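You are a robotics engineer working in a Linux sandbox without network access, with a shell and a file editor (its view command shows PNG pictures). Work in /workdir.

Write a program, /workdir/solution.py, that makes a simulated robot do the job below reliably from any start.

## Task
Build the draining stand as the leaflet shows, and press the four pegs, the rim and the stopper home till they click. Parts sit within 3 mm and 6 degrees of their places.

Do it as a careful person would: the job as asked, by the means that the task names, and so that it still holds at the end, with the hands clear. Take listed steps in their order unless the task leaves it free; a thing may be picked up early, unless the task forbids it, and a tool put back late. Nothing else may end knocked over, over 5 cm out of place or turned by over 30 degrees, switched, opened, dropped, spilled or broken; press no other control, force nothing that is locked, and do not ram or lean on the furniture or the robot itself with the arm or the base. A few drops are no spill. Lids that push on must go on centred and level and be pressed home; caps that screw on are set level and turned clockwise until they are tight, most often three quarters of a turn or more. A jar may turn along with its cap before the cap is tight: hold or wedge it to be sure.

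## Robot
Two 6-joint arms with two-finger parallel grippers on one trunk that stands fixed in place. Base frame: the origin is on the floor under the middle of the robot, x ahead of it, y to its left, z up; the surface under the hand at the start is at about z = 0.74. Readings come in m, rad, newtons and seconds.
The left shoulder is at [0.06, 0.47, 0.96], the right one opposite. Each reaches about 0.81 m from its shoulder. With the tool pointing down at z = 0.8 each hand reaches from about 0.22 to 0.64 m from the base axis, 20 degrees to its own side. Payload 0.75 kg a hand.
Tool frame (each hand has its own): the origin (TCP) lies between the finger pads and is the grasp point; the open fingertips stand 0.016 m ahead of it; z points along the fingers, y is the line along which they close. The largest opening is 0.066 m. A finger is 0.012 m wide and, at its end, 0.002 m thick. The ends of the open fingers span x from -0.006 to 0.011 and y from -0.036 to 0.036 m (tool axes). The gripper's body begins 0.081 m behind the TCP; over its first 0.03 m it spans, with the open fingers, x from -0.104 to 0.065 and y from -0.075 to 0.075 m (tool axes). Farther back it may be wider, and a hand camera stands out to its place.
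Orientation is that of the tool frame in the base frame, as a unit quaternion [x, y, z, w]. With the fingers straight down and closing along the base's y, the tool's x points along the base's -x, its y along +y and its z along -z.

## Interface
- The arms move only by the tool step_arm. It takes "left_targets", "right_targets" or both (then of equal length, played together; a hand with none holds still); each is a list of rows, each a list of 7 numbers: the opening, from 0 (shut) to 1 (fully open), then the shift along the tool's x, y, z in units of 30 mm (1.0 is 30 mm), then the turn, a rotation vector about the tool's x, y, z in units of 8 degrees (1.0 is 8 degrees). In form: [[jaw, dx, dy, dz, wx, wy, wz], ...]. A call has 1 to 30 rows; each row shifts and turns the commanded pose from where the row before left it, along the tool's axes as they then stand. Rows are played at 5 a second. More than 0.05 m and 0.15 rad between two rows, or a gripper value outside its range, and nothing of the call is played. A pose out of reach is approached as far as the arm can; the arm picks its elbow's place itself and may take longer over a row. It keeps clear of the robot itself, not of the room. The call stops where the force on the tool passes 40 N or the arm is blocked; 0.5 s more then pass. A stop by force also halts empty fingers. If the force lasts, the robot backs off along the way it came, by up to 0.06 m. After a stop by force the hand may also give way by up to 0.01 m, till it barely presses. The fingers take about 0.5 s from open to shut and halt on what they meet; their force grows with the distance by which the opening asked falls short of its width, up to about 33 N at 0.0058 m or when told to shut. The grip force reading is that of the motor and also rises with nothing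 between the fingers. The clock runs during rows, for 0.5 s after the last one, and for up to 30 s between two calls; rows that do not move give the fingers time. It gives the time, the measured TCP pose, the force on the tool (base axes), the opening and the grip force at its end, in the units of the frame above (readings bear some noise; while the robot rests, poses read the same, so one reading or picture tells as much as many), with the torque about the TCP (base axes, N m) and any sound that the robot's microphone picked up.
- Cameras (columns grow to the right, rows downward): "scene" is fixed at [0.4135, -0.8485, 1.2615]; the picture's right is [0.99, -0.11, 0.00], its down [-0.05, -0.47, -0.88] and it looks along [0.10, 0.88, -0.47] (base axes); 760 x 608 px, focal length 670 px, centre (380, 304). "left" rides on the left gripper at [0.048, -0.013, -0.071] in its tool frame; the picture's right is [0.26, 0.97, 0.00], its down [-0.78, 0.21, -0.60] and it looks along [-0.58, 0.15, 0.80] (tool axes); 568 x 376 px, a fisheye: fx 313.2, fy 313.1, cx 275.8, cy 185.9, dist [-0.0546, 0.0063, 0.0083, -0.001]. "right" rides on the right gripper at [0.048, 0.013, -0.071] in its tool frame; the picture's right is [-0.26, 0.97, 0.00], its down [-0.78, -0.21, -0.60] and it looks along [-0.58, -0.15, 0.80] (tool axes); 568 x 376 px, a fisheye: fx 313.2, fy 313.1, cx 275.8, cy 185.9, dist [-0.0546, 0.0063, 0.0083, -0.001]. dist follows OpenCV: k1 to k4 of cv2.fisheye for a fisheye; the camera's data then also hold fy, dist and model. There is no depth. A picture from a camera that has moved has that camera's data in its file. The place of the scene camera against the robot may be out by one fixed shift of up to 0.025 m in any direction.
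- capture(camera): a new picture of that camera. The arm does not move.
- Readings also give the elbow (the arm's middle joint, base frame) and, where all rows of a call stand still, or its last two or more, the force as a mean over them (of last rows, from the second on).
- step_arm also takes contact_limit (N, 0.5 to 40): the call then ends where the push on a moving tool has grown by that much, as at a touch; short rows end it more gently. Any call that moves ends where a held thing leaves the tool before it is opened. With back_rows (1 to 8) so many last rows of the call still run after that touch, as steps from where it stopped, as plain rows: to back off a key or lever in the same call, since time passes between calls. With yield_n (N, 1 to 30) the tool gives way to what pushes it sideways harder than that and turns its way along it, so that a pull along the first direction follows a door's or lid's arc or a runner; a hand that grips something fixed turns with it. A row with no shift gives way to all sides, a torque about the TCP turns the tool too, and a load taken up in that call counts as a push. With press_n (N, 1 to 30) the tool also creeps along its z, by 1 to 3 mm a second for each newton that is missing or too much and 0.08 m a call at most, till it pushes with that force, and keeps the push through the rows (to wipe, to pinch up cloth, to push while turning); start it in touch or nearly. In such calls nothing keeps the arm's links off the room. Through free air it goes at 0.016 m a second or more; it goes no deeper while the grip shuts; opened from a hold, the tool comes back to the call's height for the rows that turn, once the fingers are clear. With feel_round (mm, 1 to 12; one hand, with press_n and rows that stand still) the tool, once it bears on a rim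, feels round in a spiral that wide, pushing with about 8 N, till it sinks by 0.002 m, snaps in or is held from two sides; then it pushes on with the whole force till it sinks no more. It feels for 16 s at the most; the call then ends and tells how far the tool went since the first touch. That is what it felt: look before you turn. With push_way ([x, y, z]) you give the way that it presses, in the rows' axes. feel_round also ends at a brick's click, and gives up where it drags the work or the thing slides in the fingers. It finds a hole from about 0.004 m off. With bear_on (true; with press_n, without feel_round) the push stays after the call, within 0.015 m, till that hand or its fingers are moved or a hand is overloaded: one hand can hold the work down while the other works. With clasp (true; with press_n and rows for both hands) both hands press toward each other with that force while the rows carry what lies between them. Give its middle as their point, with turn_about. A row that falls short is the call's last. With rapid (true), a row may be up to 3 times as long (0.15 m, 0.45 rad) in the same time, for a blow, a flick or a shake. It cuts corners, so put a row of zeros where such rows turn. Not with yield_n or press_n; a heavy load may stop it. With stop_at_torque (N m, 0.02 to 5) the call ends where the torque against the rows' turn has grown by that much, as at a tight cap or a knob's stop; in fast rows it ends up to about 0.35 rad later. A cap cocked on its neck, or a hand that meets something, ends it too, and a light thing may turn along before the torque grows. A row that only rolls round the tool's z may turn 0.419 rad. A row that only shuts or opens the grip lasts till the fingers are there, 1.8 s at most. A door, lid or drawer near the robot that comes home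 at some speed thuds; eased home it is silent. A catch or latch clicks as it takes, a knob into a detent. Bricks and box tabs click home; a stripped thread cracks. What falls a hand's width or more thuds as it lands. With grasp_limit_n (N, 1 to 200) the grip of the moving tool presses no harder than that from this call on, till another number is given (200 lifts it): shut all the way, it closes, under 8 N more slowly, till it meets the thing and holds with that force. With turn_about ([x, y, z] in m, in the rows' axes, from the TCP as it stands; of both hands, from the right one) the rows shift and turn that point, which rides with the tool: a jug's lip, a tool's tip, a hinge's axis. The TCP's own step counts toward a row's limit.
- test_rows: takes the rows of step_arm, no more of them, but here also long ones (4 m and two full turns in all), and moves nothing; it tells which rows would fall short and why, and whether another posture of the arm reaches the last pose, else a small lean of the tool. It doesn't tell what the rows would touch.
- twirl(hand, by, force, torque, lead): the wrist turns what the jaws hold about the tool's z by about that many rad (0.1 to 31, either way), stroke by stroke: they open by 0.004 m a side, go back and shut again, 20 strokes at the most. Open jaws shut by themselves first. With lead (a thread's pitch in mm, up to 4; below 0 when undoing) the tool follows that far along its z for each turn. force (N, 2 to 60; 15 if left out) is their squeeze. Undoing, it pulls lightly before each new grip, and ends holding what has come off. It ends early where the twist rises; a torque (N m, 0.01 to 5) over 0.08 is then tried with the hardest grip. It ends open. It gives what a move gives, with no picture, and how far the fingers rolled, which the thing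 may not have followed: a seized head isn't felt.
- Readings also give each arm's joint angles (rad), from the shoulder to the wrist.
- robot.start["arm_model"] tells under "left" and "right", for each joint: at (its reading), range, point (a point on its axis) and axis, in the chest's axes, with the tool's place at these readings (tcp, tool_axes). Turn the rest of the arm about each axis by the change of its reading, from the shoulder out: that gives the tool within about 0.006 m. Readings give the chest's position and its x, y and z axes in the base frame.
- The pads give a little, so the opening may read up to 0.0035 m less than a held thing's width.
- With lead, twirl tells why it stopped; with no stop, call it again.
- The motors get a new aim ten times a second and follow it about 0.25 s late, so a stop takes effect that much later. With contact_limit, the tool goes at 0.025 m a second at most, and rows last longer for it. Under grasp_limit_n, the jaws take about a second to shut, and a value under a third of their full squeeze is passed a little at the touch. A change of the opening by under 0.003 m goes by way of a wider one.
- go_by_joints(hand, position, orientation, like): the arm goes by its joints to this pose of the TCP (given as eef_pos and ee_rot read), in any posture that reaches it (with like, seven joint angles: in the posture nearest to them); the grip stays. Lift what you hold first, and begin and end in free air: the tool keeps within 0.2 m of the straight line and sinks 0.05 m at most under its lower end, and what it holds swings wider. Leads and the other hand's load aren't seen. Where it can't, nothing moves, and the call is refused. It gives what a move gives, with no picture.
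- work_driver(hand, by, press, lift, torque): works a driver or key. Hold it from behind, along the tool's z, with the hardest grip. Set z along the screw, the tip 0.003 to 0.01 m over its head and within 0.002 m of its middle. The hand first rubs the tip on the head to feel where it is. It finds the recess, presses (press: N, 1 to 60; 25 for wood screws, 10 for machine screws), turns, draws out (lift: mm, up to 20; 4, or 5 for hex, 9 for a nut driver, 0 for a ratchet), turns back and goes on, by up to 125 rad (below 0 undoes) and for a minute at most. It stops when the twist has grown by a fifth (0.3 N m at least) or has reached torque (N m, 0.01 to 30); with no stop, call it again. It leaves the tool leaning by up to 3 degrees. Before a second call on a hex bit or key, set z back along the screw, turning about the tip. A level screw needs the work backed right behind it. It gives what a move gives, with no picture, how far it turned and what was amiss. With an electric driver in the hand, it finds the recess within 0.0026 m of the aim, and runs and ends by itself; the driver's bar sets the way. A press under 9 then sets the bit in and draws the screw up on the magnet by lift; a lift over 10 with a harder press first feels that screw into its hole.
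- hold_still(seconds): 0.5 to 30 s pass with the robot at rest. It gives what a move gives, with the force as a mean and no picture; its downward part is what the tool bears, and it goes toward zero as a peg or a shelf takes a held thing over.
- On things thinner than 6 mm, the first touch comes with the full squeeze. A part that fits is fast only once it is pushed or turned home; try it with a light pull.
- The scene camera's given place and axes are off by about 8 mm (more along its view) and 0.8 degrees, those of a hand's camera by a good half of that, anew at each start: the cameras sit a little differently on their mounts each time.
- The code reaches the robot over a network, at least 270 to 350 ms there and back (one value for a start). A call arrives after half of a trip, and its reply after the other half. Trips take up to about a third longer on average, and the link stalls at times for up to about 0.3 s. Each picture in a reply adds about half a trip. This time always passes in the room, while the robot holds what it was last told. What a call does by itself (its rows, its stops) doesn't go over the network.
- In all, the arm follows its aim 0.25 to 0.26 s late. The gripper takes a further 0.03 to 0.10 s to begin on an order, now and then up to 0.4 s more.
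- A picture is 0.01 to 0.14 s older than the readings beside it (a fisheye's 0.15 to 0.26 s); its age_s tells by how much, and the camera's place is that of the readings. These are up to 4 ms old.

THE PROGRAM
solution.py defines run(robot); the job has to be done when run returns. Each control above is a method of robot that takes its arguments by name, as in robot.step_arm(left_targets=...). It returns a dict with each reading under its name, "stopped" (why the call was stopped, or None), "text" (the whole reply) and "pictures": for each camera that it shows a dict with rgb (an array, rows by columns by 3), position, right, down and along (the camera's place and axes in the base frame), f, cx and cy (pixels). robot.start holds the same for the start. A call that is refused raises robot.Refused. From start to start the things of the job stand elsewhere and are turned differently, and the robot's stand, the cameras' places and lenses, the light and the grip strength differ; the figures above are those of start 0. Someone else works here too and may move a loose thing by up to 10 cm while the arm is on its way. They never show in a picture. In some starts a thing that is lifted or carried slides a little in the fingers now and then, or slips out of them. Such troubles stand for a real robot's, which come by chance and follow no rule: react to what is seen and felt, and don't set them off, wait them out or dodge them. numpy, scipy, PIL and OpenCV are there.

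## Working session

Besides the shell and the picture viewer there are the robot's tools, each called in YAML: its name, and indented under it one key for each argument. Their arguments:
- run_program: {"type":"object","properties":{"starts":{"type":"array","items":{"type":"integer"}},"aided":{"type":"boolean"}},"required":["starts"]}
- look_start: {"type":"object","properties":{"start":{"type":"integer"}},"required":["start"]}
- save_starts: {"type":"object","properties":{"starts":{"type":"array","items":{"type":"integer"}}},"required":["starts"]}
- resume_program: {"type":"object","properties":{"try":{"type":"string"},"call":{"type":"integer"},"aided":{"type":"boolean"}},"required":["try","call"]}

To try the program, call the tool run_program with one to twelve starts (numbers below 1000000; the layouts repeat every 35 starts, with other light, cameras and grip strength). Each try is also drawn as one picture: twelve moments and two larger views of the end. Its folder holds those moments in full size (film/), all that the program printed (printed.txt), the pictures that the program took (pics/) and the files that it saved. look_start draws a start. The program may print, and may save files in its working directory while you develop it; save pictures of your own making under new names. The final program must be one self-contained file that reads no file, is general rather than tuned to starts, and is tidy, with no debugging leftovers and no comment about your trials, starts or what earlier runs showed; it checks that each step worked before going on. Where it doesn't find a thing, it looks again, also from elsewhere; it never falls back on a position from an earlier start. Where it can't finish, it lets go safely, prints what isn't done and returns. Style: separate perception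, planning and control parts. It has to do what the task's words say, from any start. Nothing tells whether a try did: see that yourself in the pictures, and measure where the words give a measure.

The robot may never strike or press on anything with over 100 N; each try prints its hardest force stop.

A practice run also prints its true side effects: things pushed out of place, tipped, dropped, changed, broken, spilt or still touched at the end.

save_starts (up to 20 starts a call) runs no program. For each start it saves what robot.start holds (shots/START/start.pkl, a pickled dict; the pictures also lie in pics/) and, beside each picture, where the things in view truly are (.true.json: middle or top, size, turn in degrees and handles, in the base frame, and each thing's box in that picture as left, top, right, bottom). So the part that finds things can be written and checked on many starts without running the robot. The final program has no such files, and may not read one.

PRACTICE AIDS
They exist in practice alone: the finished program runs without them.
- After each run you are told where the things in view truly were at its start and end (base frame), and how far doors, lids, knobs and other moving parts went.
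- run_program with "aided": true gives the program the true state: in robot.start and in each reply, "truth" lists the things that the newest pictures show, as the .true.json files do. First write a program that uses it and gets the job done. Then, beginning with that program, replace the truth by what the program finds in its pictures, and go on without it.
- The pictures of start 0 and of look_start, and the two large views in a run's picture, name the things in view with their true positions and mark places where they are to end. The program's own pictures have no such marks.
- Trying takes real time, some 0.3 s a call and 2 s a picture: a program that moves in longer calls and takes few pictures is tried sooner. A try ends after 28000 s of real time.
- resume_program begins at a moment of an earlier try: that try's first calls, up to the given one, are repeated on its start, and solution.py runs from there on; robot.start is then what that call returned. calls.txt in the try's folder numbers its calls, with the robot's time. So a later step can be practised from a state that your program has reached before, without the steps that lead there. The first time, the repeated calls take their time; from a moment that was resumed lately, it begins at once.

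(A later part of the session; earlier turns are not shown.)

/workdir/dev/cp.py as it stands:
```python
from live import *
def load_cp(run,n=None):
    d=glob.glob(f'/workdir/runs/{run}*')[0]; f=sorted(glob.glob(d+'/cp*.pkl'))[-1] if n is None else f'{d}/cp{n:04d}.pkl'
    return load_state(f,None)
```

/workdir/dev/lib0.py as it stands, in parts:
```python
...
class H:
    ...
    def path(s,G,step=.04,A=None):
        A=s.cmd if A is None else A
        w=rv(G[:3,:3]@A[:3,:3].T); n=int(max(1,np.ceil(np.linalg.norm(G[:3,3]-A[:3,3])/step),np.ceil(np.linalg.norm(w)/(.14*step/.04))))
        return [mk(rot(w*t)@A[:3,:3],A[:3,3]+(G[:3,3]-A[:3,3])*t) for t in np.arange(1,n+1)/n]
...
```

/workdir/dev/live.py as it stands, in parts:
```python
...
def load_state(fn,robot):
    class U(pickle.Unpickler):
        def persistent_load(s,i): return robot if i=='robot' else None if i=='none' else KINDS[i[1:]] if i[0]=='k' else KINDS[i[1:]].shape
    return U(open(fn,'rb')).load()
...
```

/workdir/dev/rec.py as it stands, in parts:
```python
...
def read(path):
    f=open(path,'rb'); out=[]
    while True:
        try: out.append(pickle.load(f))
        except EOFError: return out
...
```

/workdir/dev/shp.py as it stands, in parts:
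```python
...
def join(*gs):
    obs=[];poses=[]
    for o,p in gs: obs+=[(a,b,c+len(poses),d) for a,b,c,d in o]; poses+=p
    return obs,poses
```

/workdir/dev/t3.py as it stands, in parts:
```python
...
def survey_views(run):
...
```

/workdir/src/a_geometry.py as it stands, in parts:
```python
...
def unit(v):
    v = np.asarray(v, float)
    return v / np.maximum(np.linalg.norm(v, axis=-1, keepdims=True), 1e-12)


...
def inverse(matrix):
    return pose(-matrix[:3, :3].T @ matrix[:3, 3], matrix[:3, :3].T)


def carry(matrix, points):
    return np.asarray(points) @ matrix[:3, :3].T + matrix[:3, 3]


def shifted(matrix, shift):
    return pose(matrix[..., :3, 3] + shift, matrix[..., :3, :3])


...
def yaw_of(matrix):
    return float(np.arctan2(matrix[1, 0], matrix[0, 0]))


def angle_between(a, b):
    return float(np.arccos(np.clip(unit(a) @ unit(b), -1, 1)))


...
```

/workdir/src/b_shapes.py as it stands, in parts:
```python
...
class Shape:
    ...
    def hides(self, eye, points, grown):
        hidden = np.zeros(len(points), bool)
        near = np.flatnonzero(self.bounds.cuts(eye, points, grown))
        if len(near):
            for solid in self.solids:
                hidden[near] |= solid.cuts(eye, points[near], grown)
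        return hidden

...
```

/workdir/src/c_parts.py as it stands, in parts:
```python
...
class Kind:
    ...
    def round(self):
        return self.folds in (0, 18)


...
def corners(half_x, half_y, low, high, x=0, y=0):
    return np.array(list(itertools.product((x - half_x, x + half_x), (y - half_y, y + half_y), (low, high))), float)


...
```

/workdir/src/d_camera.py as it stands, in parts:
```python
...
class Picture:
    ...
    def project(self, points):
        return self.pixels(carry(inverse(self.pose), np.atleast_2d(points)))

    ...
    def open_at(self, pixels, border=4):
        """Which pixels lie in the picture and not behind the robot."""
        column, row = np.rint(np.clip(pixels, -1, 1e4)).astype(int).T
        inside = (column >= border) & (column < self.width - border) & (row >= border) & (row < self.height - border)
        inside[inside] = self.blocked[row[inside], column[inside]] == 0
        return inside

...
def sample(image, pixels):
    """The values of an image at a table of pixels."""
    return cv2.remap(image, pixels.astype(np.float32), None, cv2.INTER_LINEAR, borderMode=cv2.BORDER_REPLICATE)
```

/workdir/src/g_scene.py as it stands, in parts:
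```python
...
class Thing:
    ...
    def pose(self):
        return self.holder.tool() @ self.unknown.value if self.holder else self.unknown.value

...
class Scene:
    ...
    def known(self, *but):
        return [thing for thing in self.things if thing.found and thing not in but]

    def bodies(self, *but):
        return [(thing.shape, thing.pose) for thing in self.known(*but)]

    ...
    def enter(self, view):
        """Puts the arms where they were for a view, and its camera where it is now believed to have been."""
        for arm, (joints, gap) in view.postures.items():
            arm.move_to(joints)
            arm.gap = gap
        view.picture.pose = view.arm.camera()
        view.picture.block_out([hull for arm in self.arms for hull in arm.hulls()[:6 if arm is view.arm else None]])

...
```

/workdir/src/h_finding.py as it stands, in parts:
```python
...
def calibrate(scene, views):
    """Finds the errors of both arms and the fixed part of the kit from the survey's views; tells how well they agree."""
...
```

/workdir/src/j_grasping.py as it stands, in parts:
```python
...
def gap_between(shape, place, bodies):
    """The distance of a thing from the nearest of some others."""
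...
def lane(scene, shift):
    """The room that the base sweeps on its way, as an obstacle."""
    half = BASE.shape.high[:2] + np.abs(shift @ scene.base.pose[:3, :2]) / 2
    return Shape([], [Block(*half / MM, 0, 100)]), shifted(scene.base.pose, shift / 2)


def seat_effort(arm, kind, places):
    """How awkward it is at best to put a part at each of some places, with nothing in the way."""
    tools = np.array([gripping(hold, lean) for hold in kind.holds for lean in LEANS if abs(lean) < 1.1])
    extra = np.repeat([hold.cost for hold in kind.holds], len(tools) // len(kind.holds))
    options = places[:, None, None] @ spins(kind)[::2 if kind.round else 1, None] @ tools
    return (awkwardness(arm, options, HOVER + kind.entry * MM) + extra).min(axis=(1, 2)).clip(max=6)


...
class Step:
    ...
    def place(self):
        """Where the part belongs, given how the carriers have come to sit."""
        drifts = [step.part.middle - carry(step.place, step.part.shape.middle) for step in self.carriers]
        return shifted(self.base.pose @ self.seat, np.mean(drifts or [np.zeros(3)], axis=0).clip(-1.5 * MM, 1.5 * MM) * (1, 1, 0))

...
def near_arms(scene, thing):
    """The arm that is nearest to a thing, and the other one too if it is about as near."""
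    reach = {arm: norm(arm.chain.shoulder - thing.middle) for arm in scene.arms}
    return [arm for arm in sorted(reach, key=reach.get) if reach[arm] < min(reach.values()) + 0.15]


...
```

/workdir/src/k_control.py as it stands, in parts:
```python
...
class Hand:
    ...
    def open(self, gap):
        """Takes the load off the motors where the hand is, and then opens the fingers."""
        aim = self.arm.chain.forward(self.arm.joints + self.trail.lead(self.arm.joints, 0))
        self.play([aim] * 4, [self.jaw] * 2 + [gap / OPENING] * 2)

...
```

```bash
cd /workdir/dev; cat > col3.py <<'E'
from live import *
import warnings; warnings.simplefilter('ignore')
def probe(S,v,t,pts):
    p=v.picture; P=carry(t.pose,np.array(pts)*MM); u=p.project(P); ok=p.open_at(u); eye=p.pose[:3,3]
    for sh,pl in S.bodies(t,S.mat): ok&=~sh.hides(carry(inverse(pl),eye),carry(inverse(pl),P+.003*unit(eye-P)),.003)
    if ok.sum()<1 or not t.found: return [np.nan]*3
    c=np.median(sample(p.smooth,u[ok][None])[0],0); l=np.log(c+6); return [l[0]-l[1],l[2]-l[1],c.max()]
G=lambda xs,ys,z:[(x,y,z) for x in xs for y in ys]
out={}
for f in sorted(glob.glob('/tmp/sv_*.pkl')):
    S,V=load_state(f,None)
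    for a in S.arms:
        r=[]
        for v in V:
            if v.arm is not a: continue
            S.enter(v); e=carry(inverse(S.pegs[1].pose),v.picture.pose[:3,3]); d=unit(e*(1,1,0))*6
            r.append([probe(S,v,S.base,G((-100,-50,0,50),(-40,-20,35),7)),probe(S,v,S.mat,G(np.arange(-140,141,40),np.arange(-380,381,40),0)),probe(S,v,S.peg_holder,G((-17,17),(-80,-45,0,45,80),22)),
           probe(S,v,S.hoop_holder,G((-44,44),(-72,-36,0,36,72),22)),probe(S,v,S.rails[0],G((-56,-28,0,28,56),(0,),18)),probe(S,v,S.bar,G((-44,0,44),(-5,5),20)),probe(S,v,S.pegs[1],[(d[0],d[1],z) for z in (40,55,70)]),probe(S,v,S.rim,[(25.4*np.cos(t),25.4*np.sin(t),15.4) for t in range(6)])])
        out[f[8:-4],a.name]=np.array(r)
        m=np.nanmedian(r,axis=0); print(f[12:-4].ljust(8),a.name[0],' | '.join('%5.2f %5.2f %3.0f'%tuple(x) for x in m))
pickle.dump(out,open('/tmp/col3.pkl','wb'))
E
echo "           base              mat               pegholder         hoopholder        rail              bar               peg       rim"; python col3.py
```

```text
           base              mat               pegholder         hoopholder        rail              bar               peg       rim
start0   l  0.01 -0.01 226 | -0.20  0.22 130 |  0.09 -0.20 195 |  0.12 -0.29 157 |  0.16 -0.34 187 |  0.30 -0.31 119 |  0.17 -0.33 115 | -0.43 -0.34 155
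start0   r  0.01 -0.02 227 | -0.24  0.24 138 |  0.11 -0.23 191 |  0.12 -0.29 156 |   nan   nan nan |  0.34 -0.25  94 |  0.14 -0.31 166 | -0.61 -0.50 157
start15  l  0.05 -0.05 239 | -0.14  0.16 106 |  0.14 -0.25 202 |  0.18 -0.35 161 |  0.22 -0.41 187 |  0.37 -0.33 122 |  0.22 -0.40 117 | -0.25 -0.35 150
start15  r  0.07 -0.06 219 | -0.16  0.22 109 |  0.17 -0.28 183 |  0.18 -0.34 140 |  0.24 -0.41 173 |  0.43 -0.30  90 |  0.21 -0.35 160 | -0.54 -0.57 154
start17  l  0.01 -0.01 233 | -0.24  0.24 125 |  0.09 -0.21 194 |  0.10 -0.26 167 |  0.14 -0.31 202 |  0.32 -0.31 120 |  0.14 -0.33 121 | -0.17 -0.10 135
start17  r -0.01 -0.01 231 | -0.28  0.27 125 |  0.09 -0.23 181 |  0.08 -0.26 159 |  0.13 -0.31 190 |  0.34 -0.30  94 |  0.11 -0.32 146 | -0.73 -0.54 148
start20  l  0.02 -0.02 215 | -0.20  0.23 107 |  0.13 -0.24 177 |  0.14 -0.30 144 |  0.21 -0.38 179 |  0.32 -0.30 111 |  0.20 -0.37 101 | -0.28 -0.25 135
start20  r  0.00  0.07 228 | -0.24  0.34 123 |  0.12 -0.16 163 |  0.12 -0.20 150 |  0.16 -0.24 160 |  0.34 -0.17  89 |  0.13 -0.21 165 | -0.64 -0.48 132
start21  l  0.01 -0.02 218 | -0.19  0.18 129 |  0.09 -0.23 190 |  0.11 -0.30 167 |  0.13 -0.34 196 |  0.33 -0.34 124 |  0.17 -0.41 117 | -0.08 -0.10 155
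start21  r -0.03 -0.02 225 | -0.28  0.20 137 |  0.05 -0.24 188 |  0.06 -0.29 169 |  0.08 -0.31 185 |  0.31 -0.34  98 |  0.11 -0.35 152 | -0.61 -0.57 170
start24  l -0.01  0.00 250 | -0.22  0.19 148 |  0.06 -0.19 223 |  0.08 -0.27 179 |  0.11 -0.33 208 |  0.29 -0.32 137 |  0.12 -0.33 146 | -0.35 -0.24 159
start24  r -0.01 -0.01 254 | -0.25  0.19 160 |  0.07 -0.24 216 |  0.08 -0.28 185 |  0.12 -0.31 205 |  0.31 -0.33 130 |  0.11 -0.32 194 | -0.62 -0.53 187
start28  l -0.00  0.00 255 | -0.23  0.26 143 |  0.07 -0.15 220 |  0.10 -0.23 172 |  0.13 -0.28 211 |  0.32 -0.27 132 |  0.16 -0.30 131 | -0.30 -0.20 177
start28  r  0.03 -0.01 233 | -0.23  0.28 130 |  0.13 -0.20 185 |  0.14 -0.25 149 |  0.18 -0.32 185 |  0.36 -0.25  92 |  0.16 -0.28 155 | -0.58 -0.48 150
start29  l  0.00 -0.02 248 | -0.18  0.15 141 |  0.09 -0.26 197 |  0.12 -0.33 185 |  0.14 -0.40 219 |  0.32 -0.38 128 |  0.20 -0.45 114 | -0.31 -0.15 141
start29  r  0.02 -0.05 236 | -0.22  0.16 130 |  0.11 -0.28 205 |  0.14 -0.37 167 |  0.18 -0.42 190 |  0.37 -0.38 111 |  0.13 -0.34 187 | -0.62 -0.62 172
start33  l  0.00 -0.01 255 | -0.15  0.15 162 |  0.09 -0.19 233 |  0.13 -0.30 197 |  0.15 -0.35 220 |  0.28 -0.31 162 |  0.22 -0.45 144 | -0.32 -0.29 177
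start33  r  0.05 -0.06 213 | -0.17  0.16 124 |  0.13 -0.28 188 |  0.16 -0.36 149 |  0.18 -0.34 170 |  0.37 -0.33 103 |  0.20 -0.39 154 | -0.55 -0.57 142
start34  l  0.00 -0.04 255 | -0.19  0.18 146 |  0.09 -0.25 229 |  0.12 -0.31 181 |  0.14 -0.36 216 |  0.32 -0.35 144 |  0.15 -0.37 151 | -0.50 -0.42 172
start34  r -0.02 -0.04 216 | -0.24  0.19 128 |  0.08 -0.26 185 |  0.08 -0.29 169 |  0.12 -0.33 175 |  0.32 -0.34  99 |  0.09 -0.30 179 | -0.61 -0.55 161
start6   l  0.04 -0.06 218 | -0.20  0.18 106 |  0.13 -0.29 183 |  0.14 -0.34 142 |  0.19 -0.44 150 |  0.36 -0.37 101 |  0.17 -0.41 116 | -0.45 -0.36 125
start6   r  0.00 -0.02 207 | -0.26  0.23 134 |  0.09 -0.24 181 |  0.07 -0.26 145 |  0.07 -0.29 153 |  0.29 -0.25  91 |  0.13 -0.33 159 | -0.68 -0.58 147
start7   l  0.03 -0.03 215 | -0.18  0.18 115 |  0.13 -0.27 180 |  0.15 -0.35 148 |  0.17 -0.36 185 |  0.31 -0.29 106 |  0.21 -0.41 105 | -0.25 -0.28 125
start7   r  0.00 -0.04 224 | -0.23  0.19 136 |  0.09 -0.26 187 |  0.10 -0.32 165 |  0.14 -0.36 204 |  0.34 -0.30 109 |  0.16 -0.37 157 | -0.60 -0.54 172
start70  l  0.04 -0.07 194 | -0.20  0.18  83 |  0.14 -0.29 149 |  0.15 -0.37 114 |  0.21 -0.43 150 |  0.35 -0.34  83 |  0.19 -0.41  91 | -0.50 -0.43 104
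start70  r  0.01 -0.04 211 | -0.25  0.22 110 |  0.12 -0.28 162 |  0.12 -0.31 134 |  0.17 -0.38 156 |  0.34 -0.30  80 |  0.13 -0.32 158 | -0.64 -0.55 131
start77  l -0.01 -0.01 236 | -0.25  0.22 136 |  0.07 -0.23 202 |  0.08 -0.29 156 |  0.13 -0.34 194 |  0.28 -0.32 120 |  0.13 -0.34 126 | -0.35 -0.29 148
start77  r -0.02 -0.03 216 | -0.30  0.24 124 |  0.08 -0.25 173 |  0.08 -0.30 141 |  0.12 -0.34 170 |  0.30 -0.30  90 |  0.09 -0.31 167 | -0.67 -0.53 157
start78  l  0.00 -0.02 255 | -0.19  0.16 143 |  0.09 -0.24 223 |  0.11 -0.30 205 |  0.13 -0.36 220 |  0.32 -0.36 148 |  0.18 -0.39 125 | -0.38 -0.39 172
start78  r  0.01 -0.03 225 | -0.22  0.19 129 |  0.09 -0.25 195 |  0.09 -0.27 165 |  0.14 -0.34 188 |  0.36 -0.38 112 |  0.13 -0.32 179 | -0.56 -0.55 172
start99  l  0.00 -0.00 255 | -0.17  0.13 164 |  0.07 -0.25 236 |  0.09 -0.32 195 |  0.13 -0.38 223 |  0.33 -0.40 163 |  0.16 -0.37 170 | -0.17  0.11 184
start99  r  0.00 -0.00 255 | -0.18  0.17 156 |  0.12 -0.27 236 |  0.15 -0.34 210 |  0.14 -0.26 216 |  0.38 -0.38 136 |  0.16 -0.33 209 | -0.59 -0.61 183
```

```bash
cd /workdir/dev; cat > /tmp/x.py <<'E'
import sys; sys.path[:0]=['/workdir/dev']
from t3 import *
import h_finding
def bal(scene, arm, views):
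    swatches = ((scene.mat, (-0.225, 0.21), range(-140, 141, 40), range(-380, 381, 40), 0),
                (scene.base, (0, 0), (-100, -50, 0, 50), (-40, -20, 35), FLOOR),
                (scene.peg_holder, (0.09, -0.215), (-17, 17), (-45, 0, 45), 22),
                (scene.hoop_holder, (0.11, -0.28), (-44, 44), (-72, -36, 0, 36, 72), 22))
    casts = [[] for _ in swatches]
    for view in views:
        scene.enter(view)
        tints = view.picture.tints()
        for found, (thing, tint, xs, ys, z) in zip(casts, swatches):
            pixels = view.picture.project(carry(thing.pose, np.array(list(itertools.product(xs, ys, [z]))) * MM))
            column, row = np.rint(pixels[view.picture.open_at(pixels)]).astype(int).T
            found += list(tints[row, column] - tint)
    print(arm.name,[(len(f),np.median(f,axis=0)) for f in casts])
h_finding.balance=bal
for s in ('009_start0','012_start70'):
    S,V,truth=survey_views(s); calibrate(S,V)
E
python /tmp/x.py
```

```text
left [(657, array([ 0.22, -0.23])), (67, array([ 0.01, -0.02])), (27, array([ 0.01, -0.  ])), (49, array([ 0.  , -0.01]))]
right [(528, array([ 0.15, -0.23])), (50, array([ 0.01, -0.03])), (35, array([ 0.02, -0.02])), (17, array([-0.1 , -0.04]))]
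left [(644, array([ 0.25, -0.28])), (65, array([ 0.04, -0.07])), (24, array([ 0.06, -0.11])), (49, array([ 0.03, -0.1 ]))]
right [(547, array([ 0.23, -0.24])), (50, array([ 0.01, -0.04])), (38, array([ 0.03, -0.07])), (24, array([-0.09, -0.08]))]
```

```bash
cd /workdir/dev; cat > /tmp/x.py <<'E'
import sys; sys.path[:0]=['/workdir/dev']
from cp import *
B=load_cp('012_start99',34); S=B.scene
for t in S.things: print(t.kind.name,t.found,t.middle*1e3,round(yaw_of(t.pose)/DEG), round(angle_between(t.pose[:3,2],EZ)/DEG))
base=S.base
local = carry(inverse(S.mat.pose) @ base.pose, corners(*BASE.shape.high[:2] / MM, 0, 0) * MM)
slack = max(local[:, 0].min() + MAT.shape.high[0] - 4 * MM, 0); print(slack)
ys=(0, -0.04, 0.04, -0.07, 0.07, -0.1, 0.1, -0.13)
shifts = np.array([(-x, y, 0) for x in (0,slack/2,slack) for y in ys])
for steps in B.stretches:
  for st in steps:
    print(st.part.kind.name,[a.name for a in near_arms(S,st.part)],st.place[:3,3]*1e3)
    for a in S.arms: print('    ',a.name[0],np.round(seat_effort(a,st.part.kind,shifted(st.place,shifts)),1))
for sh in shifts: print(sh*1e3,[t.kind.name for t in S.known(S.mat,S.base) if gap_between(t.shape,t.pose,[lane(S,sh)])<.005])
E
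python /tmp/x.py | cut -c1-200
```

```text
base True [548.1   -8.68 762.28] 95 0
mat True [486.51   7.86 746.  ] -1 0
hoop holder True [561.92 289.26 763.18] -1 0
peg holder True [ 588.75 -271.5   762.51] -1 0
peg bar True [377.5   11.55 761.49] 89 0
sleeve True [ 493.19 -325.19  793.42] 4 0
rim True [ 339.64 -349.4   759.43] 0 0
grid True [ 512.34 -404.86  749.36] 0 19
stopper True [ 365.85 -118.94  762.01] 0 0
rail True [616.07 448.61 748.49] 167 0
rail True [380.4  333.54 761.46] 94 1
hoop True [560.46 199.59 800.01] -1 0
hoop True [561.05 235.6  799.79] -1 0
hoop True [561.54 271.63 799.96] -1 0
hoop True [561.92 307.62 800.11] -1 0
hoop True [562.23 343.4  800.12] -1 0
hoop True [562.85 379.06 800.19] -1 1
peg True [ 590.35 -203.75  805.15] -1 0
peg True [ 589.76 -248.79  805.03] -1 0
peg True [ 588.72 -293.88  805.42] -1 0
peg True [ 588.34 -338.89  805.2 ] -1 0
0.1024276389406661
rail ['left'] [549.42 -42.81 759.44]
     l [2.5 6.  0.9 6.  0.7 6.  0.4 6.  0.6 1.5 0.4 2.6 0.2 6.  0.1 6.  0.3 0.5 0.1 0.8 0.1 1.9 0.  6. ]
     r [0.8 0.4 2.1 0.2 6.  0.1 6.  0.  0.2 0.1 0.4 0.  0.7 0.  1.5 0.  0.  0.  0.1 0.  0.2 0.  0.4 0. ]
rail ['left'] [479.71 -49.2  759.56]
     l [0.5 0.9 0.3 2.  0.2 6.  0.1 6.  0.2 0.4 0.1 0.7 0.  1.5 0.  2.6 0.1 0.2 0.  0.4 0.  0.7 0.  1.4]
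     r [0.1 0.  0.2 0.  0.4 0.  0.7 0.  0.  0.  0.1 0.  0.2 0.  0.3 0.  0.  0.  0.  0.  0.  0.  0.1 0. ]
hoop ['left'] [ 519.46 -114.21  760.52]
     l [2.3 6.  1.7 6.  1.5 6.  1.3 6.  1.6 2.1 1.4 6.  1.2 6.  0.7 6.  1.4 1.7 1.2 2.1 0.8 6.  0.3 6. ]
     r [0.1 0.  0.1 0.  0.2 0.  0.4 0.  0.  0.  0.  0.  0.1 0.  0.2 0.  0.  0.  0.  0.  0.  0.  0.1 0. ]
hoop ['left'] [516.9  -86.33 760.39]
     l [1.8 6.  1.5 6.  1.3 6.  0.7 6.  1.4 1.7 1.2 2.1 0.7 6.  0.3 6.  1.2 1.4 0.8 1.7 0.3 2.1 0.1 6. ]
     r [0.1 0.1 0.2 0.  0.4 0.  0.6 0.  0.  0.  0.1 0.  0.2 0.  0.4 0.  0.  0.  0.  0.  0.1 0.  0.2 0. ]
hoop ['left'] [514.35 -58.45 760.27]
     l [1.6 2.  1.3 6.  0.7 6.  0.4 6.  1.3 1.5 0.7 1.7 0.3 2.1 0.1 6.  1.1 1.3 0.3 1.4 0.1 1.7 0.  2.1]
     r [0.2 0.1 0.4 0.  0.6 0.  1.  0.  0.1 0.  0.2 0.  0.3 0.  0.6 0.  0.  0.  0.1 0.  0.2 0.  0.4 0. ]
hoop ['left'] [511.79 -30.56 760.14]
     l [1.4 1.6 0.7 2.  0.4 6.  0.2 6.  0.9 1.4 0.3 1.5 0.1 1.7 0.1 2.1 0.5 1.2 0.1 1.3 0.  1.4 0.  1.7]
     r [0.3 0.1 0.6 0.1 1.  0.  1.8 0.  0.1 0.  0.3 0.  0.6 0.  1.1 0.  0.  0.  0.1 0.  0.3 0.  0.7 0. ]
hoop ['left'] [509.23  -2.68 760.01]
     l [0.8 1.4 0.4 1.6 0.2 2.  0.1 6.  0.4 1.2 0.1 1.4 0.1 1.5 0.  1.7 0.2 0.7 0.  1.2 0.  1.3 0.  1.4]
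     r [0.4 0.2 0.9 0.1 1.7 0.1 2.2 0.  0.2 0.1 0.5 0.  1.  0.  1.6 0.  0.1 0.  0.3 0.  0.6 0.  1.3 0. ]
hoop ['left'] [506.67  25.2  759.88]
     l [0.4 1.1 0.2 1.4 0.1 1.6 0.  2.  0.2 0.5 0.1 1.2 0.  1.4 0.  1.5 0.1 0.3 0.  0.7 0.  1.2 0.  1.3]
     r [0.7 0.4 1.5 0.2 2.1 0.1 6.  0.1 0.4 0.2 0.9 0.1 1.5 0.  1.8 0.  0.2 0.1 0.6 0.  1.2 0.  1.4 0. ]
grid ['right'] [494.    90.68 758.88]
     l [0.  0.1 0.  0.2 0.  0.2 0.  0.4 0.  0.  0.  0.1 0.  0.1 0.  0.2 0.  0.  0.  0.  0.  0.  0.  0.1]
     r [0.9 0.5 6.  0.2 6.  0.2 6.  0.1 0.5 0.2 0.9 0.1 2.4 0.1 6.  0.  0.2 0.1 0.5 0.1 1.  0.  6.  0. ]
sleeve ['right'] [494.    90.68 758.88]
     l [0.1 0.1 0.  0.2 0.  0.2 0.  0.4 0.  0.  0.  0.1 0.  0.1 0.  0.2 0.  0.  0.  0.  0.  0.1 0.  0.1]
     r [0.8 0.4 1.4 0.3 2.4 0.2 6.  0.1 0.4 0.2 0.8 0.2 1.3 0.1 2.6 0.  0.2 0.1 0.5 0.1 0.9 0.  1.5 0. ]
rim ['right'] [493.23  89.55 836.38]
     l [0.1 0.1 0.  0.2 0.  0.2 0.  0.4 0.  0.  0.  0.1 0.  0.1 0.  0.2 0.  0.  0.  0.  0.  0.1 0.  0.1]
     r [0.8 0.4 1.3 0.3 2.2 0.2 6.  0.1 0.4 0.2 0.7 0.2 1.2 0.1 2.4 0.  0.2 0.1 0.4 0.1 0.9 0.  1.3 0. ]
stopper ['right'] [593.09  99.67 758.72]
     l [0.2 0.4 0.2 0.5 0.1 0.9 0.1 1.8 0.1 0.2 0.1 0.3 0.  0.4 0.  0.6 0.  0.1 0.  0.1 0.  0.2 0.  0.3]
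     r [6.  6.  6.  1.4 6.  0.8 6.  0.6 6.  1.1 6.  0.5 6.  0.5 6.  0.2 1.  0.5 6.  0.3 6.  0.2 6.  0.1]
peg bar ['left', 'right'] [612.75 -37.   759.34]
     l [6.  6.  6.  6.  6.  6.  6.  6.  6.  6.  1.5 6.  0.8 6.  0.5 6.  0.7 1.9 0.4 6.  0.2 6.  0.1 6. ]
     r [6.  6.  6.  6.  6.  2.8 6.  1.1 1.6 0.7 6.  0.4 6.  0.2 6.  0.1 0.3 0.1 0.6 0.1 1.  0.  2.6 0. ]
peg ['right'] [605.23  30.22 759.03]
     l [0.7 1.  0.4 1.4 0.4 2.2 0.2 6.  0.4 0.6 0.2 0.7 0.2 1.1 0.1 2.1 0.2 0.3 0.1 0.4 0.1 0.7 0.  1. ]
     r [1.3 0.8 2.2 0.5 6.  0.5 6.  0.3 0.7 0.4 1.1 0.3 1.7 0.2 6.  0.2 0.4 0.2 0.8 0.2 0.9 0.1 1.5 0.1]
peg ['right'] [609.24 -13.6  759.24]
     l [1.2 1.9 0.7 6.  0.6 6.  0.4 6.  0.6 1.  0.4 1.5 0.3 2.3 0.2 6.  0.4 0.5 0.2 0.9 0.1 1.3 0.1 2.3]
     r [0.8 0.5 1.3 0.4 1.9 0.3 6.  0.2 0.4 0.2 0.7 0.2 0.9 0.1 1.6 0.1 0.2 0.1 0.4 0.1 0.6 0.  0.8 0. ]
peg ['right'] [613.26 -57.41 759.44]
     l [2.  6.  1.2 6.  0.8 6.  0.7 6.  1.  2.1 0.6 6.  0.4 6.  0.4 6.  0.6 1.  0.4 2.2 0.2 6.  0.2 6. ]
     r [0.5 0.4 0.9 0.2 1.2 0.2 1.7 0.2 0.2 0.2 0.4 0.1 0.6 0.1 0.8 0.1 0.1 0.1 0.2 0.  0.4 0.  0.4 0. ]
peg ['right'] [ 617.28 -101.23  759.64]
     l [6.  6.  6.  6.  1.5 6.  1.1 6.  2.2 6.  1.1 6.  0.8 6.  0.6 6.  1.1 2.3 0.7 6.  0.4 6.  0.4 6. ]
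     r [0.4 0.2 0.5 0.2 0.8 0.2 1.1 0.1 0.2 0.1 0.2 0.1 0.4 0.  0.5 0.  0.1 0.  0.1 0.  0.2 0.  0.3 0. ]
[0. 0. 0.] []
[  0. -40.   0.] ['peg holder']
[ 0. 40.  0.] ['hoop holder']
[  0. -70.   0.] ['peg holder', 'peg']
[ 0. 70.  0.] ['hoop holder', 'hoop']
[   0. -100.    0.] ['peg holder', 'peg', 'peg']
[  0. 100.   0.] ['hoop holder', 'hoop', 'hoop']
[   0. -130.    0.] ['peg holder', 'peg', 'peg']
[-51.21   0.     0.  ] ['peg bar']
[-51.21 -40.     0.  ] ['peg holder', 'peg bar']
[-51.21  40.     0.  ] ['hoop holder', 'peg bar']
[-51.21 -70.     0.  ] ['peg holder', 'peg bar', 'peg']
[-51.21  70.     0.  ] ['hoop holder', 'peg bar', 'hoop']
[ -51.21 -100.      0.  ] ['peg holder', 'peg bar', 'peg', 'peg']
[-51.21 100.     0.  ] ['hoop holder', 'peg bar', 'hoop', 'hoop']
[ -51.21 -130.      0.  ] ['peg holder', 'peg bar', 'peg', 'peg']
[-102.43    0.      0.  ] ['peg bar', 'stopper']
[-102.43  -40.      0.  ] ['peg holder', 'peg bar', 'stopper']
[-102.43   40.      0.  ] ['hoop holder', 'peg bar', 'stopper']
[-102.43  -70.      0.  ] ['peg holder', 'peg bar', 'stopper', 'peg']
[-102.43   70.      0.  ] ['hoop holder', 'peg bar', 'stopper', 'hoop']
[-102.43 -100.      0.  ] ['peg holder', 'peg bar', 'stopper', 'peg', 'peg']
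[-102.43  100.      0.  ] ['hoop holder', 'peg bar', 'stopper', 'rail', 'hoop', 'hoop']
[-102.43 -130.      0.  ] ['peg holder', 'peg bar', 'stopper', 'peg', 'peg']
```

View /workdir/runs/012_start99/film.png

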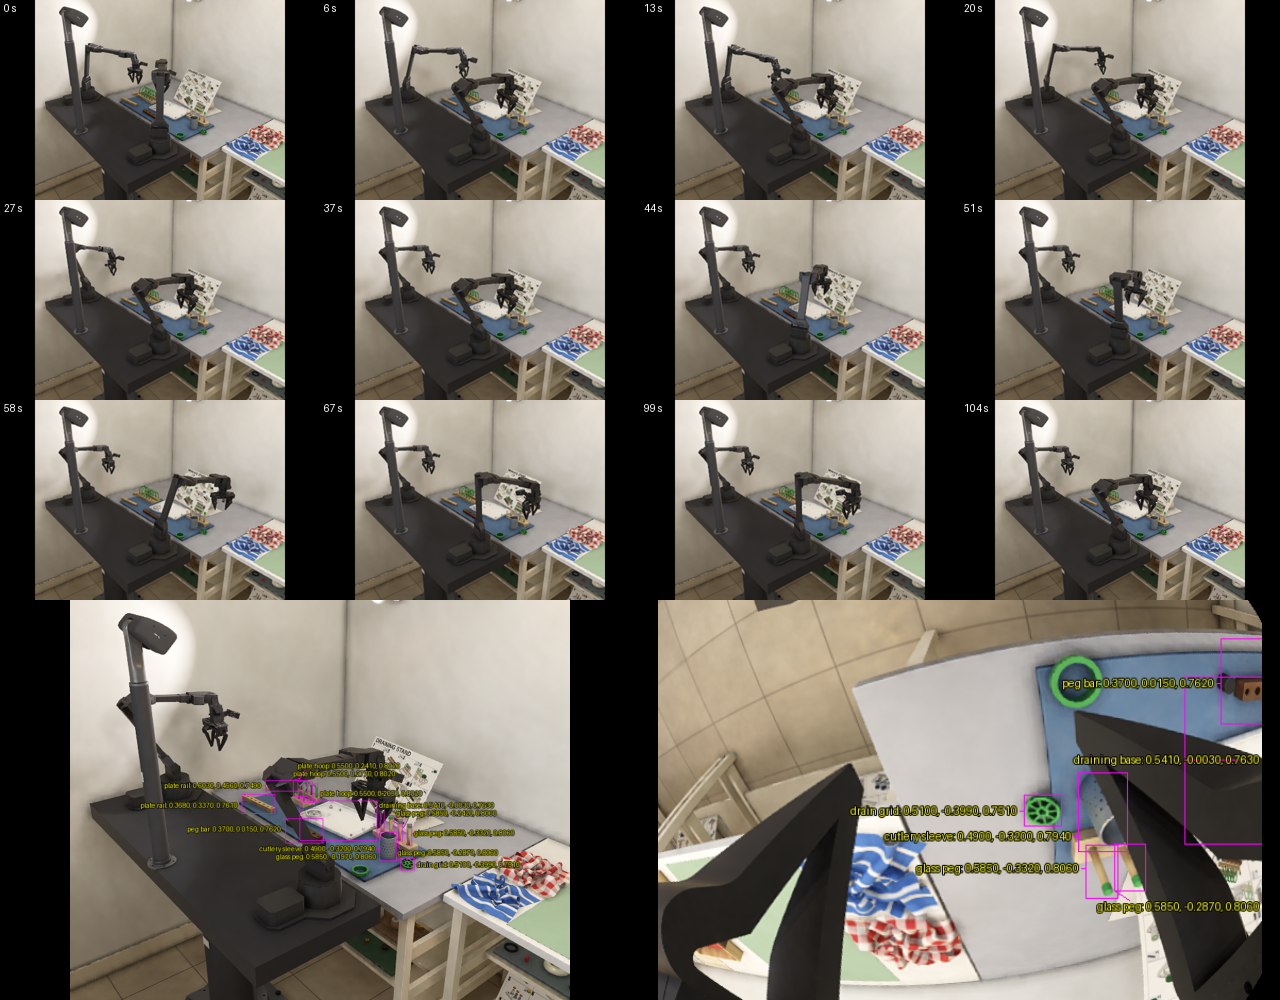

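```bash
cd /workdir; sed -n 345,392p runs/012_start70/say.txt | cut -c1-150; sed -n 1,12p runs/012_start70/calls.txt | cut -c1-200; python - <<'E'
import sys; sys.path[:0]=['/workdir/dev']
import rec
L=rec.read('/workdir/runs/012_start70/log.pkl')
for n in range(502,510): print(n,L[n][0],L[n][2].get('text','')[:700].replace('\n',' | '))
E
```

```text
488 == checkpoint peg real 2198 cpu 81
488  grip peg right cost 1.0 (0, 0, 91) lean 40 gap 31
493    settle [-0.87  0.68 -0.92]
494    gripped 12.5 of 13.8
496    held 0.88 gap 12.5
497    watch 0.55 -> 0.86
501    MOVED peg [ 0.36  0.24 -0.2   0.74 -0.6   0.  ] agr 0.70
501    over ['base', 'peg']: miss 2.65 h 30.8 tilt 0.4 l0.70 r0.65 F [-1.7 -2.6 -1.4] gap 12.5
502    settle [ 0.07 -0.03  1.88]
503    settle [1.89 2.44 3.96]
504    settle [1.38 0.38 3.81]
504    aligned: miss 1.43 h 26.8 tilt 0.1  F [ 0.7 -0.7  1. ] gap 12.5
505    pecked: miss 0.90 h 11.2 tilt 0.2  F [5.6 8.5 0.1] gap 12.5
506    press 3: miss 3.32 h 7.4 tilt 0.8  F [ 4.1  6.9 13.4] gap 12.5
506 SETBACK the peg sticks on its way home
507    heard snap
509    watch 0.00 -> 0.90
512    over ['base', 'peg']: miss 3.61 h 32.3 tilt 1.4 l0.00 r0.59 F [12.6 16.6 -0.9] gap 12.5
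513    settle [-1.96 -0.81 -1.83]
514    settle [-1.79 -0.68 -0.82]
515    settle [-0.19  0.6  -1.38]
515    aligned: miss 0.62 h 21.6 tilt 0.2  F [ 8.1 13.1  0.1] gap 12.5
516    pecked: miss 1.38 h 12.9 tilt 0.1  F [-4.1 -5.9 -1.6] gap 12.5
517    press 3: miss 2.30 h 3.5 tilt 0.7  F [-4.7 -5.2 10.5] gap 12.5
521    left True True rel [-56.   -61.91  10.66]: miss 0.21 h 3.9 tilt 0.4 l0.59 r1.00 
521 == checkpoint peg real 2358 cpu 90
521  grip peg right cost 0.6 (0, 0, 91) lean 30 gap 31
525    settle [-0.02  0.19  0.32]
526    gripped 12.6 of 13.8
528    held 0.78 gap 12.6
531    over ['base', 'peg']: miss 4.30 h 31.9 tilt 0.2 l0.73 r0.67 F [3.4 3.8 0. ] gap 12.6
532    settle [-2.23 -1.93 -0.75]
533    settle [-1.23  0.3  -1.22]
534    settle [1.25 2.23 3.73]
534    aligned: miss 2.56 h 26.7 tilt 0.4  F [6.1 9.3 0.7] gap 12.6
535    pecked: miss 1.40 h 14.3 tilt 0.3  F [ 9.2 12.3  1.8] gap 12.6
536    heard snap
536    press 3: miss 1.62 h 3.3 tilt 0.5  F [ -9.4 -12.7  11.7] gap 12.6
540    left True True rel [-11.75 -62.23  10.37]: miss 0.32 h 3.6 tilt 0.5 l0.68 r0.85 
540 == checkpoint peg real 2428 cpu 92
540  grip peg right cost 0.4 (0, 0, 91) lean 20 gap 31
542    MOVED peg [-1.55  1.89  0.48  2.05 -0.34  0.01] agr 0.54
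544    settle [ 0.3  -0.06 -1.61]
545    gripped 12.7 of 13.8
547    held 0.56 gap 12.7
548    watch 0.32 -> 0.81
551    MOVED base [ 6.39  0.96  0.05 -0.02  0.03  1.07] agr 0.63
551    over ['base', 'peg']: miss 9.42 h 34.6 tilt 2.1 l0.90 r0.61 F [ -9.5 -13.1  -2.8] gap 12.7
1 3.6 s step_arm
2 6.8 s step_arm
3 7.2 s capture
4 10.3 s step_arm
5 10.7 s capture
6 13.9 s step_arm
7 14.4 s capture
8 17.4 s step_arm
9 17.8 s capture
10 20.8 s step_arm
11 21.2 s capture
12 24.9 s step_arm
502 step_arm time_s: 1144.6 | left_eef_pos: [0.3498, 0.1674, 0.8421] | left_ee_rot: [-0.337, 0.817, -0.442, -0.154] | left_contact_force: [1.2, -1.6, -0.3] | left_torque: [-0.05, 0.04, 0.04] | left_finger_gap: 0.0659 | left_grasp_force: 0.0 | left_joint angles: [0.456, 0.38, 0.0, 2.251, 1.679, 0.813, -0.218] | left_elbow: [0.2089, 0.3973, 1.2143] | right_eef_pos: [0.426, 0.1082, 0.8795] | right_ee_rot: [-0.51, 0.8, 0.158, 0.276] | right_contact_force: [-10.9, -16.2, -1.9] | right_torque: [0.26, -0.1, -0.04] | right_finger_gap: 0.0125 | right_grasp_force: 32.7 | right_joint angles: [0.988, 0.894, 0.0, 0.888, 0.093, 0.719, -0.197] | right_elbow: [0.209, -0.2409, 1.0996] | right joints allow a turn about the tool's z of: [3.142, -2.793] | che
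503 step_arm time_s: 1146.3 | left_eef_pos: [0.3497, 0.1675, 0.842] | left_ee_rot: [-0.337, 0.817, -0.442, -0.154] | left_contact_force: [2.2, -1.1, -1.0] | left_torque: [-0.06, 0.07, 0.01] | left_finger_gap: 0.0659 | left_grasp_force: 0.1 | left_joint angles: [0.456, 0.38, 0.0, 2.253, 1.679, 0.813, -0.218] | left_elbow: [0.2089, 0.3973, 1.2143] | right_eef_pos: [0.4272, 0.1097, 0.8814] | right_ee_rot: [-0.509, 0.798, 0.161, 0.281] | right_contact_force: [6.6, 10.8, 0.8] | right_torque: [-0.31, 0.1, 0.04] | right_finger_gap: 0.0125 | right_grasp_force: 33.7 | right_joint angles: [0.988, 0.894, 0.0, 0.888, 0.094, 0.709, -0.201] | right_elbow: [0.209, -0.2409, 1.0996] | right joints allow a turn about the tool's z of: [3.142, -2.793] | chest
504 step_arm time_s: 1148.0 | left_eef_pos: [0.3496, 0.1675, 0.8421] | left_ee_rot: [-0.337, 0.817, -0.442, -0.154] | left_contact_force: [2.1, 0.4, -1.2] | left_torque: [-0.1, 0.03, 0.07] | left_finger_gap: 0.0659 | left_grasp_force: 0.1 | left_joint angles: [0.456, 0.38, 0.0, 2.253, 1.679, 0.813, -0.218] | left_elbow: [0.2089, 0.3973, 1.2143] | right_eef_pos: [0.4272, 0.1086, 0.8814] | right_ee_rot: [-0.51, 0.799, 0.159, 0.276] | right_contact_force: [0.7, -0.7, 1.0] | right_torque: [-0.24, 0.23, 0.04] | right_finger_gap: 0.0125 | right_grasp_force: 32.4 | right_joint angles: [0.986, 0.895, 0.0, 0.878, 0.094, 0.724, -0.199] | right_elbow: [0.2113, -0.2455, 1.1007] | right joints allow a turn about the tool's z of: [3.142, -2.793] | chest
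505 step_arm time_s: 1150.5 | left_eef_pos: [0.3495, 0.1675, 0.842] | left_ee_rot: [-0.336, 0.818, -0.441, -0.154] | left_contact_force: [0.8, -0.5, -0.9] | left_torque: [-0.07, 0.03, 0.03] | left_finger_gap: 0.0659 | left_grasp_force: 0.1 | left_joint angles: [0.456, 0.38, 0.0, 2.253, 1.679, 0.813, -0.218] | left_elbow: [0.2089, 0.3973, 1.2143] | right_eef_pos: [0.426, 0.1084, 0.8657] | right_ee_rot: [-0.508, 0.8, 0.161, 0.276] | right_contact_force: [5.6, 8.5, 0.1] | right_torque: [-0.21, 0.01, 0.08] | right_finger_gap: 0.0125 | right_grasp_force: 33.5 | right_joint angles: [0.988, 0.908, 0.0, 0.909, 0.099, 0.681, -0.199] | right_elbow: [0.2077, -0.2424, 1.1] | right joints allow a turn about the tool's z of: [3.142, -2.793] | chest posi
506 step_arm time_s: 1152.6 | left_eef_pos: [0.3494, 0.1676, 0.842] | left_ee_rot: [-0.336, 0.818, -0.441, -0.154] | left_contact_force: [1.2, -1.4, 0.1] | left_torque: [-0.07, 0.04, 0.05] | left_finger_gap: 0.0659 | left_grasp_force: 0.1 | left_joint angles: [0.456, 0.38, 0.0, 2.253, 1.679, 0.813, -0.218] | left_elbow: [0.2089, 0.3973, 1.2143] | right_eef_pos: [0.4271, 0.1096, 0.8616] | right_ee_rot: [-0.507, 0.799, 0.162, 0.282] | right_contact_force: [4.1, 6.9, 13.4] | right_torque: [-0.05, 0.14, 0.04] | right_finger_gap: 0.0125 | right_grasp_force: 32.7 | right_joint angles: [0.988, 0.913, 0.0, 0.916, 0.101, 0.654, -0.204] | right_elbow: [0.2095, -0.2424, 1.0978] | right joints allow a turn about the tool's z of: [3.142, -2.793] | ches
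507 step_arm time_s: 1155.1 | left_eef_pos: [0.3494, 0.1676, 0.842] | left_ee_rot: [-0.336, 0.818, -0.441, -0.154] | left_contact_force: [0.5, 0.3, -0.3] | left_torque: [-0.06, 0.01, 0.02] | left_finger_gap: 0.0659 | left_grasp_force: 0.0 | left_joint angles: [0.456, 0.38, 0.0, 2.253, 1.679, 0.813, -0.218] | left_elbow: [0.2089, 0.3973, 1.2143] | right_eef_pos: [0.4268, 0.1102, 0.8911] | right_ee_rot: [-0.508, 0.798, 0.163, 0.28] | right_contact_force: [8.8, 14.1, -2.2] | right_torque: [-0.13, 0.05, 0.01] | right_finger_gap: 0.0125 | right_grasp_force: 32.5 | right_joint angles: [0.988, 0.885, 0.0, 0.873, 0.096, 0.731, -0.197] | right_elbow: [0.207, -0.2442, 1.104] | right joints allow a turn about the tool's z of: [3.142, -2.793] | chest 
508 step_arm time_s: 1159.7 | left_eef_pos: [0.2335, 0.4721, 1.0192] | left_ee_rot: [-0.029, 0.999, -0.002, -0.024] | left_contact_force: [1.5, -1.1, -2.8] | left_torque: [-0.04, -0.16, 0.0] | left_finger_gap: 0.0659 | left_grasp_force: 0.1 | left_joint angles: [-0.016, -0.585, 0.0, 2.236, 0.003, 1.538, 0.042] | left_elbow: [-0.0539, 0.4696, 1.2454] | right_eef_pos: [0.4269, 0.1098, 0.8915] | right_ee_rot: [-0.508, 0.798, 0.163, 0.28] | right_contact_force: [6.7, 10.4, -1.8] | right_torque: [-0.06, 0.01, 0.05] | right_finger_gap: 0.0125 | right_grasp_force: 32.5 | right_joint angles: [0.988, 0.883, 0.0, 0.874, 0.098, 0.731, -0.197] | right_elbow: [0.2091, -0.2461, 1.103] | left joints allow a turn about the tool's z of: [2.967, -2.967] | c
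509 step_arm time_s: 1161.6 | left_eef_pos: [0.2336, 0.4721, 1.0195] | left_ee_rot: [-0.03, 0.999, -0.001, -0.023] | left_contact_force: [1.8, 0.0, -2.0] | left_torque: [-0.05, -0.12, 0.01] | left_finger_gap: 0.0659 | left_grasp_force: 0.1 | left_joint angles: [-0.016, -0.585, 0.0, 2.236, 0.003, 1.538, 0.042] | left_elbow: [-0.0539, 0.4696, 1.2454] | right_eef_pos: [0.4254, 0.107, 0.887] | right_ee_rot: [-0.509, 0.8, 0.159, 0.275] | right_contact_force: [12.6, 16.6, -0.9] | right_torque: [-0.24, 0.22, 0.02] | right_finger_gap: 0.0125 | right_grasp_force: 32.9 | right_joint angles: [0.988, 0.881, 0.0, 0.887, 0.094, 0.733, -0.197] | right_elbow: [0.2091, -0.2461, 1.103] | right joints allow a turn about the tool's z of: [3.142, -2.793] | che
```

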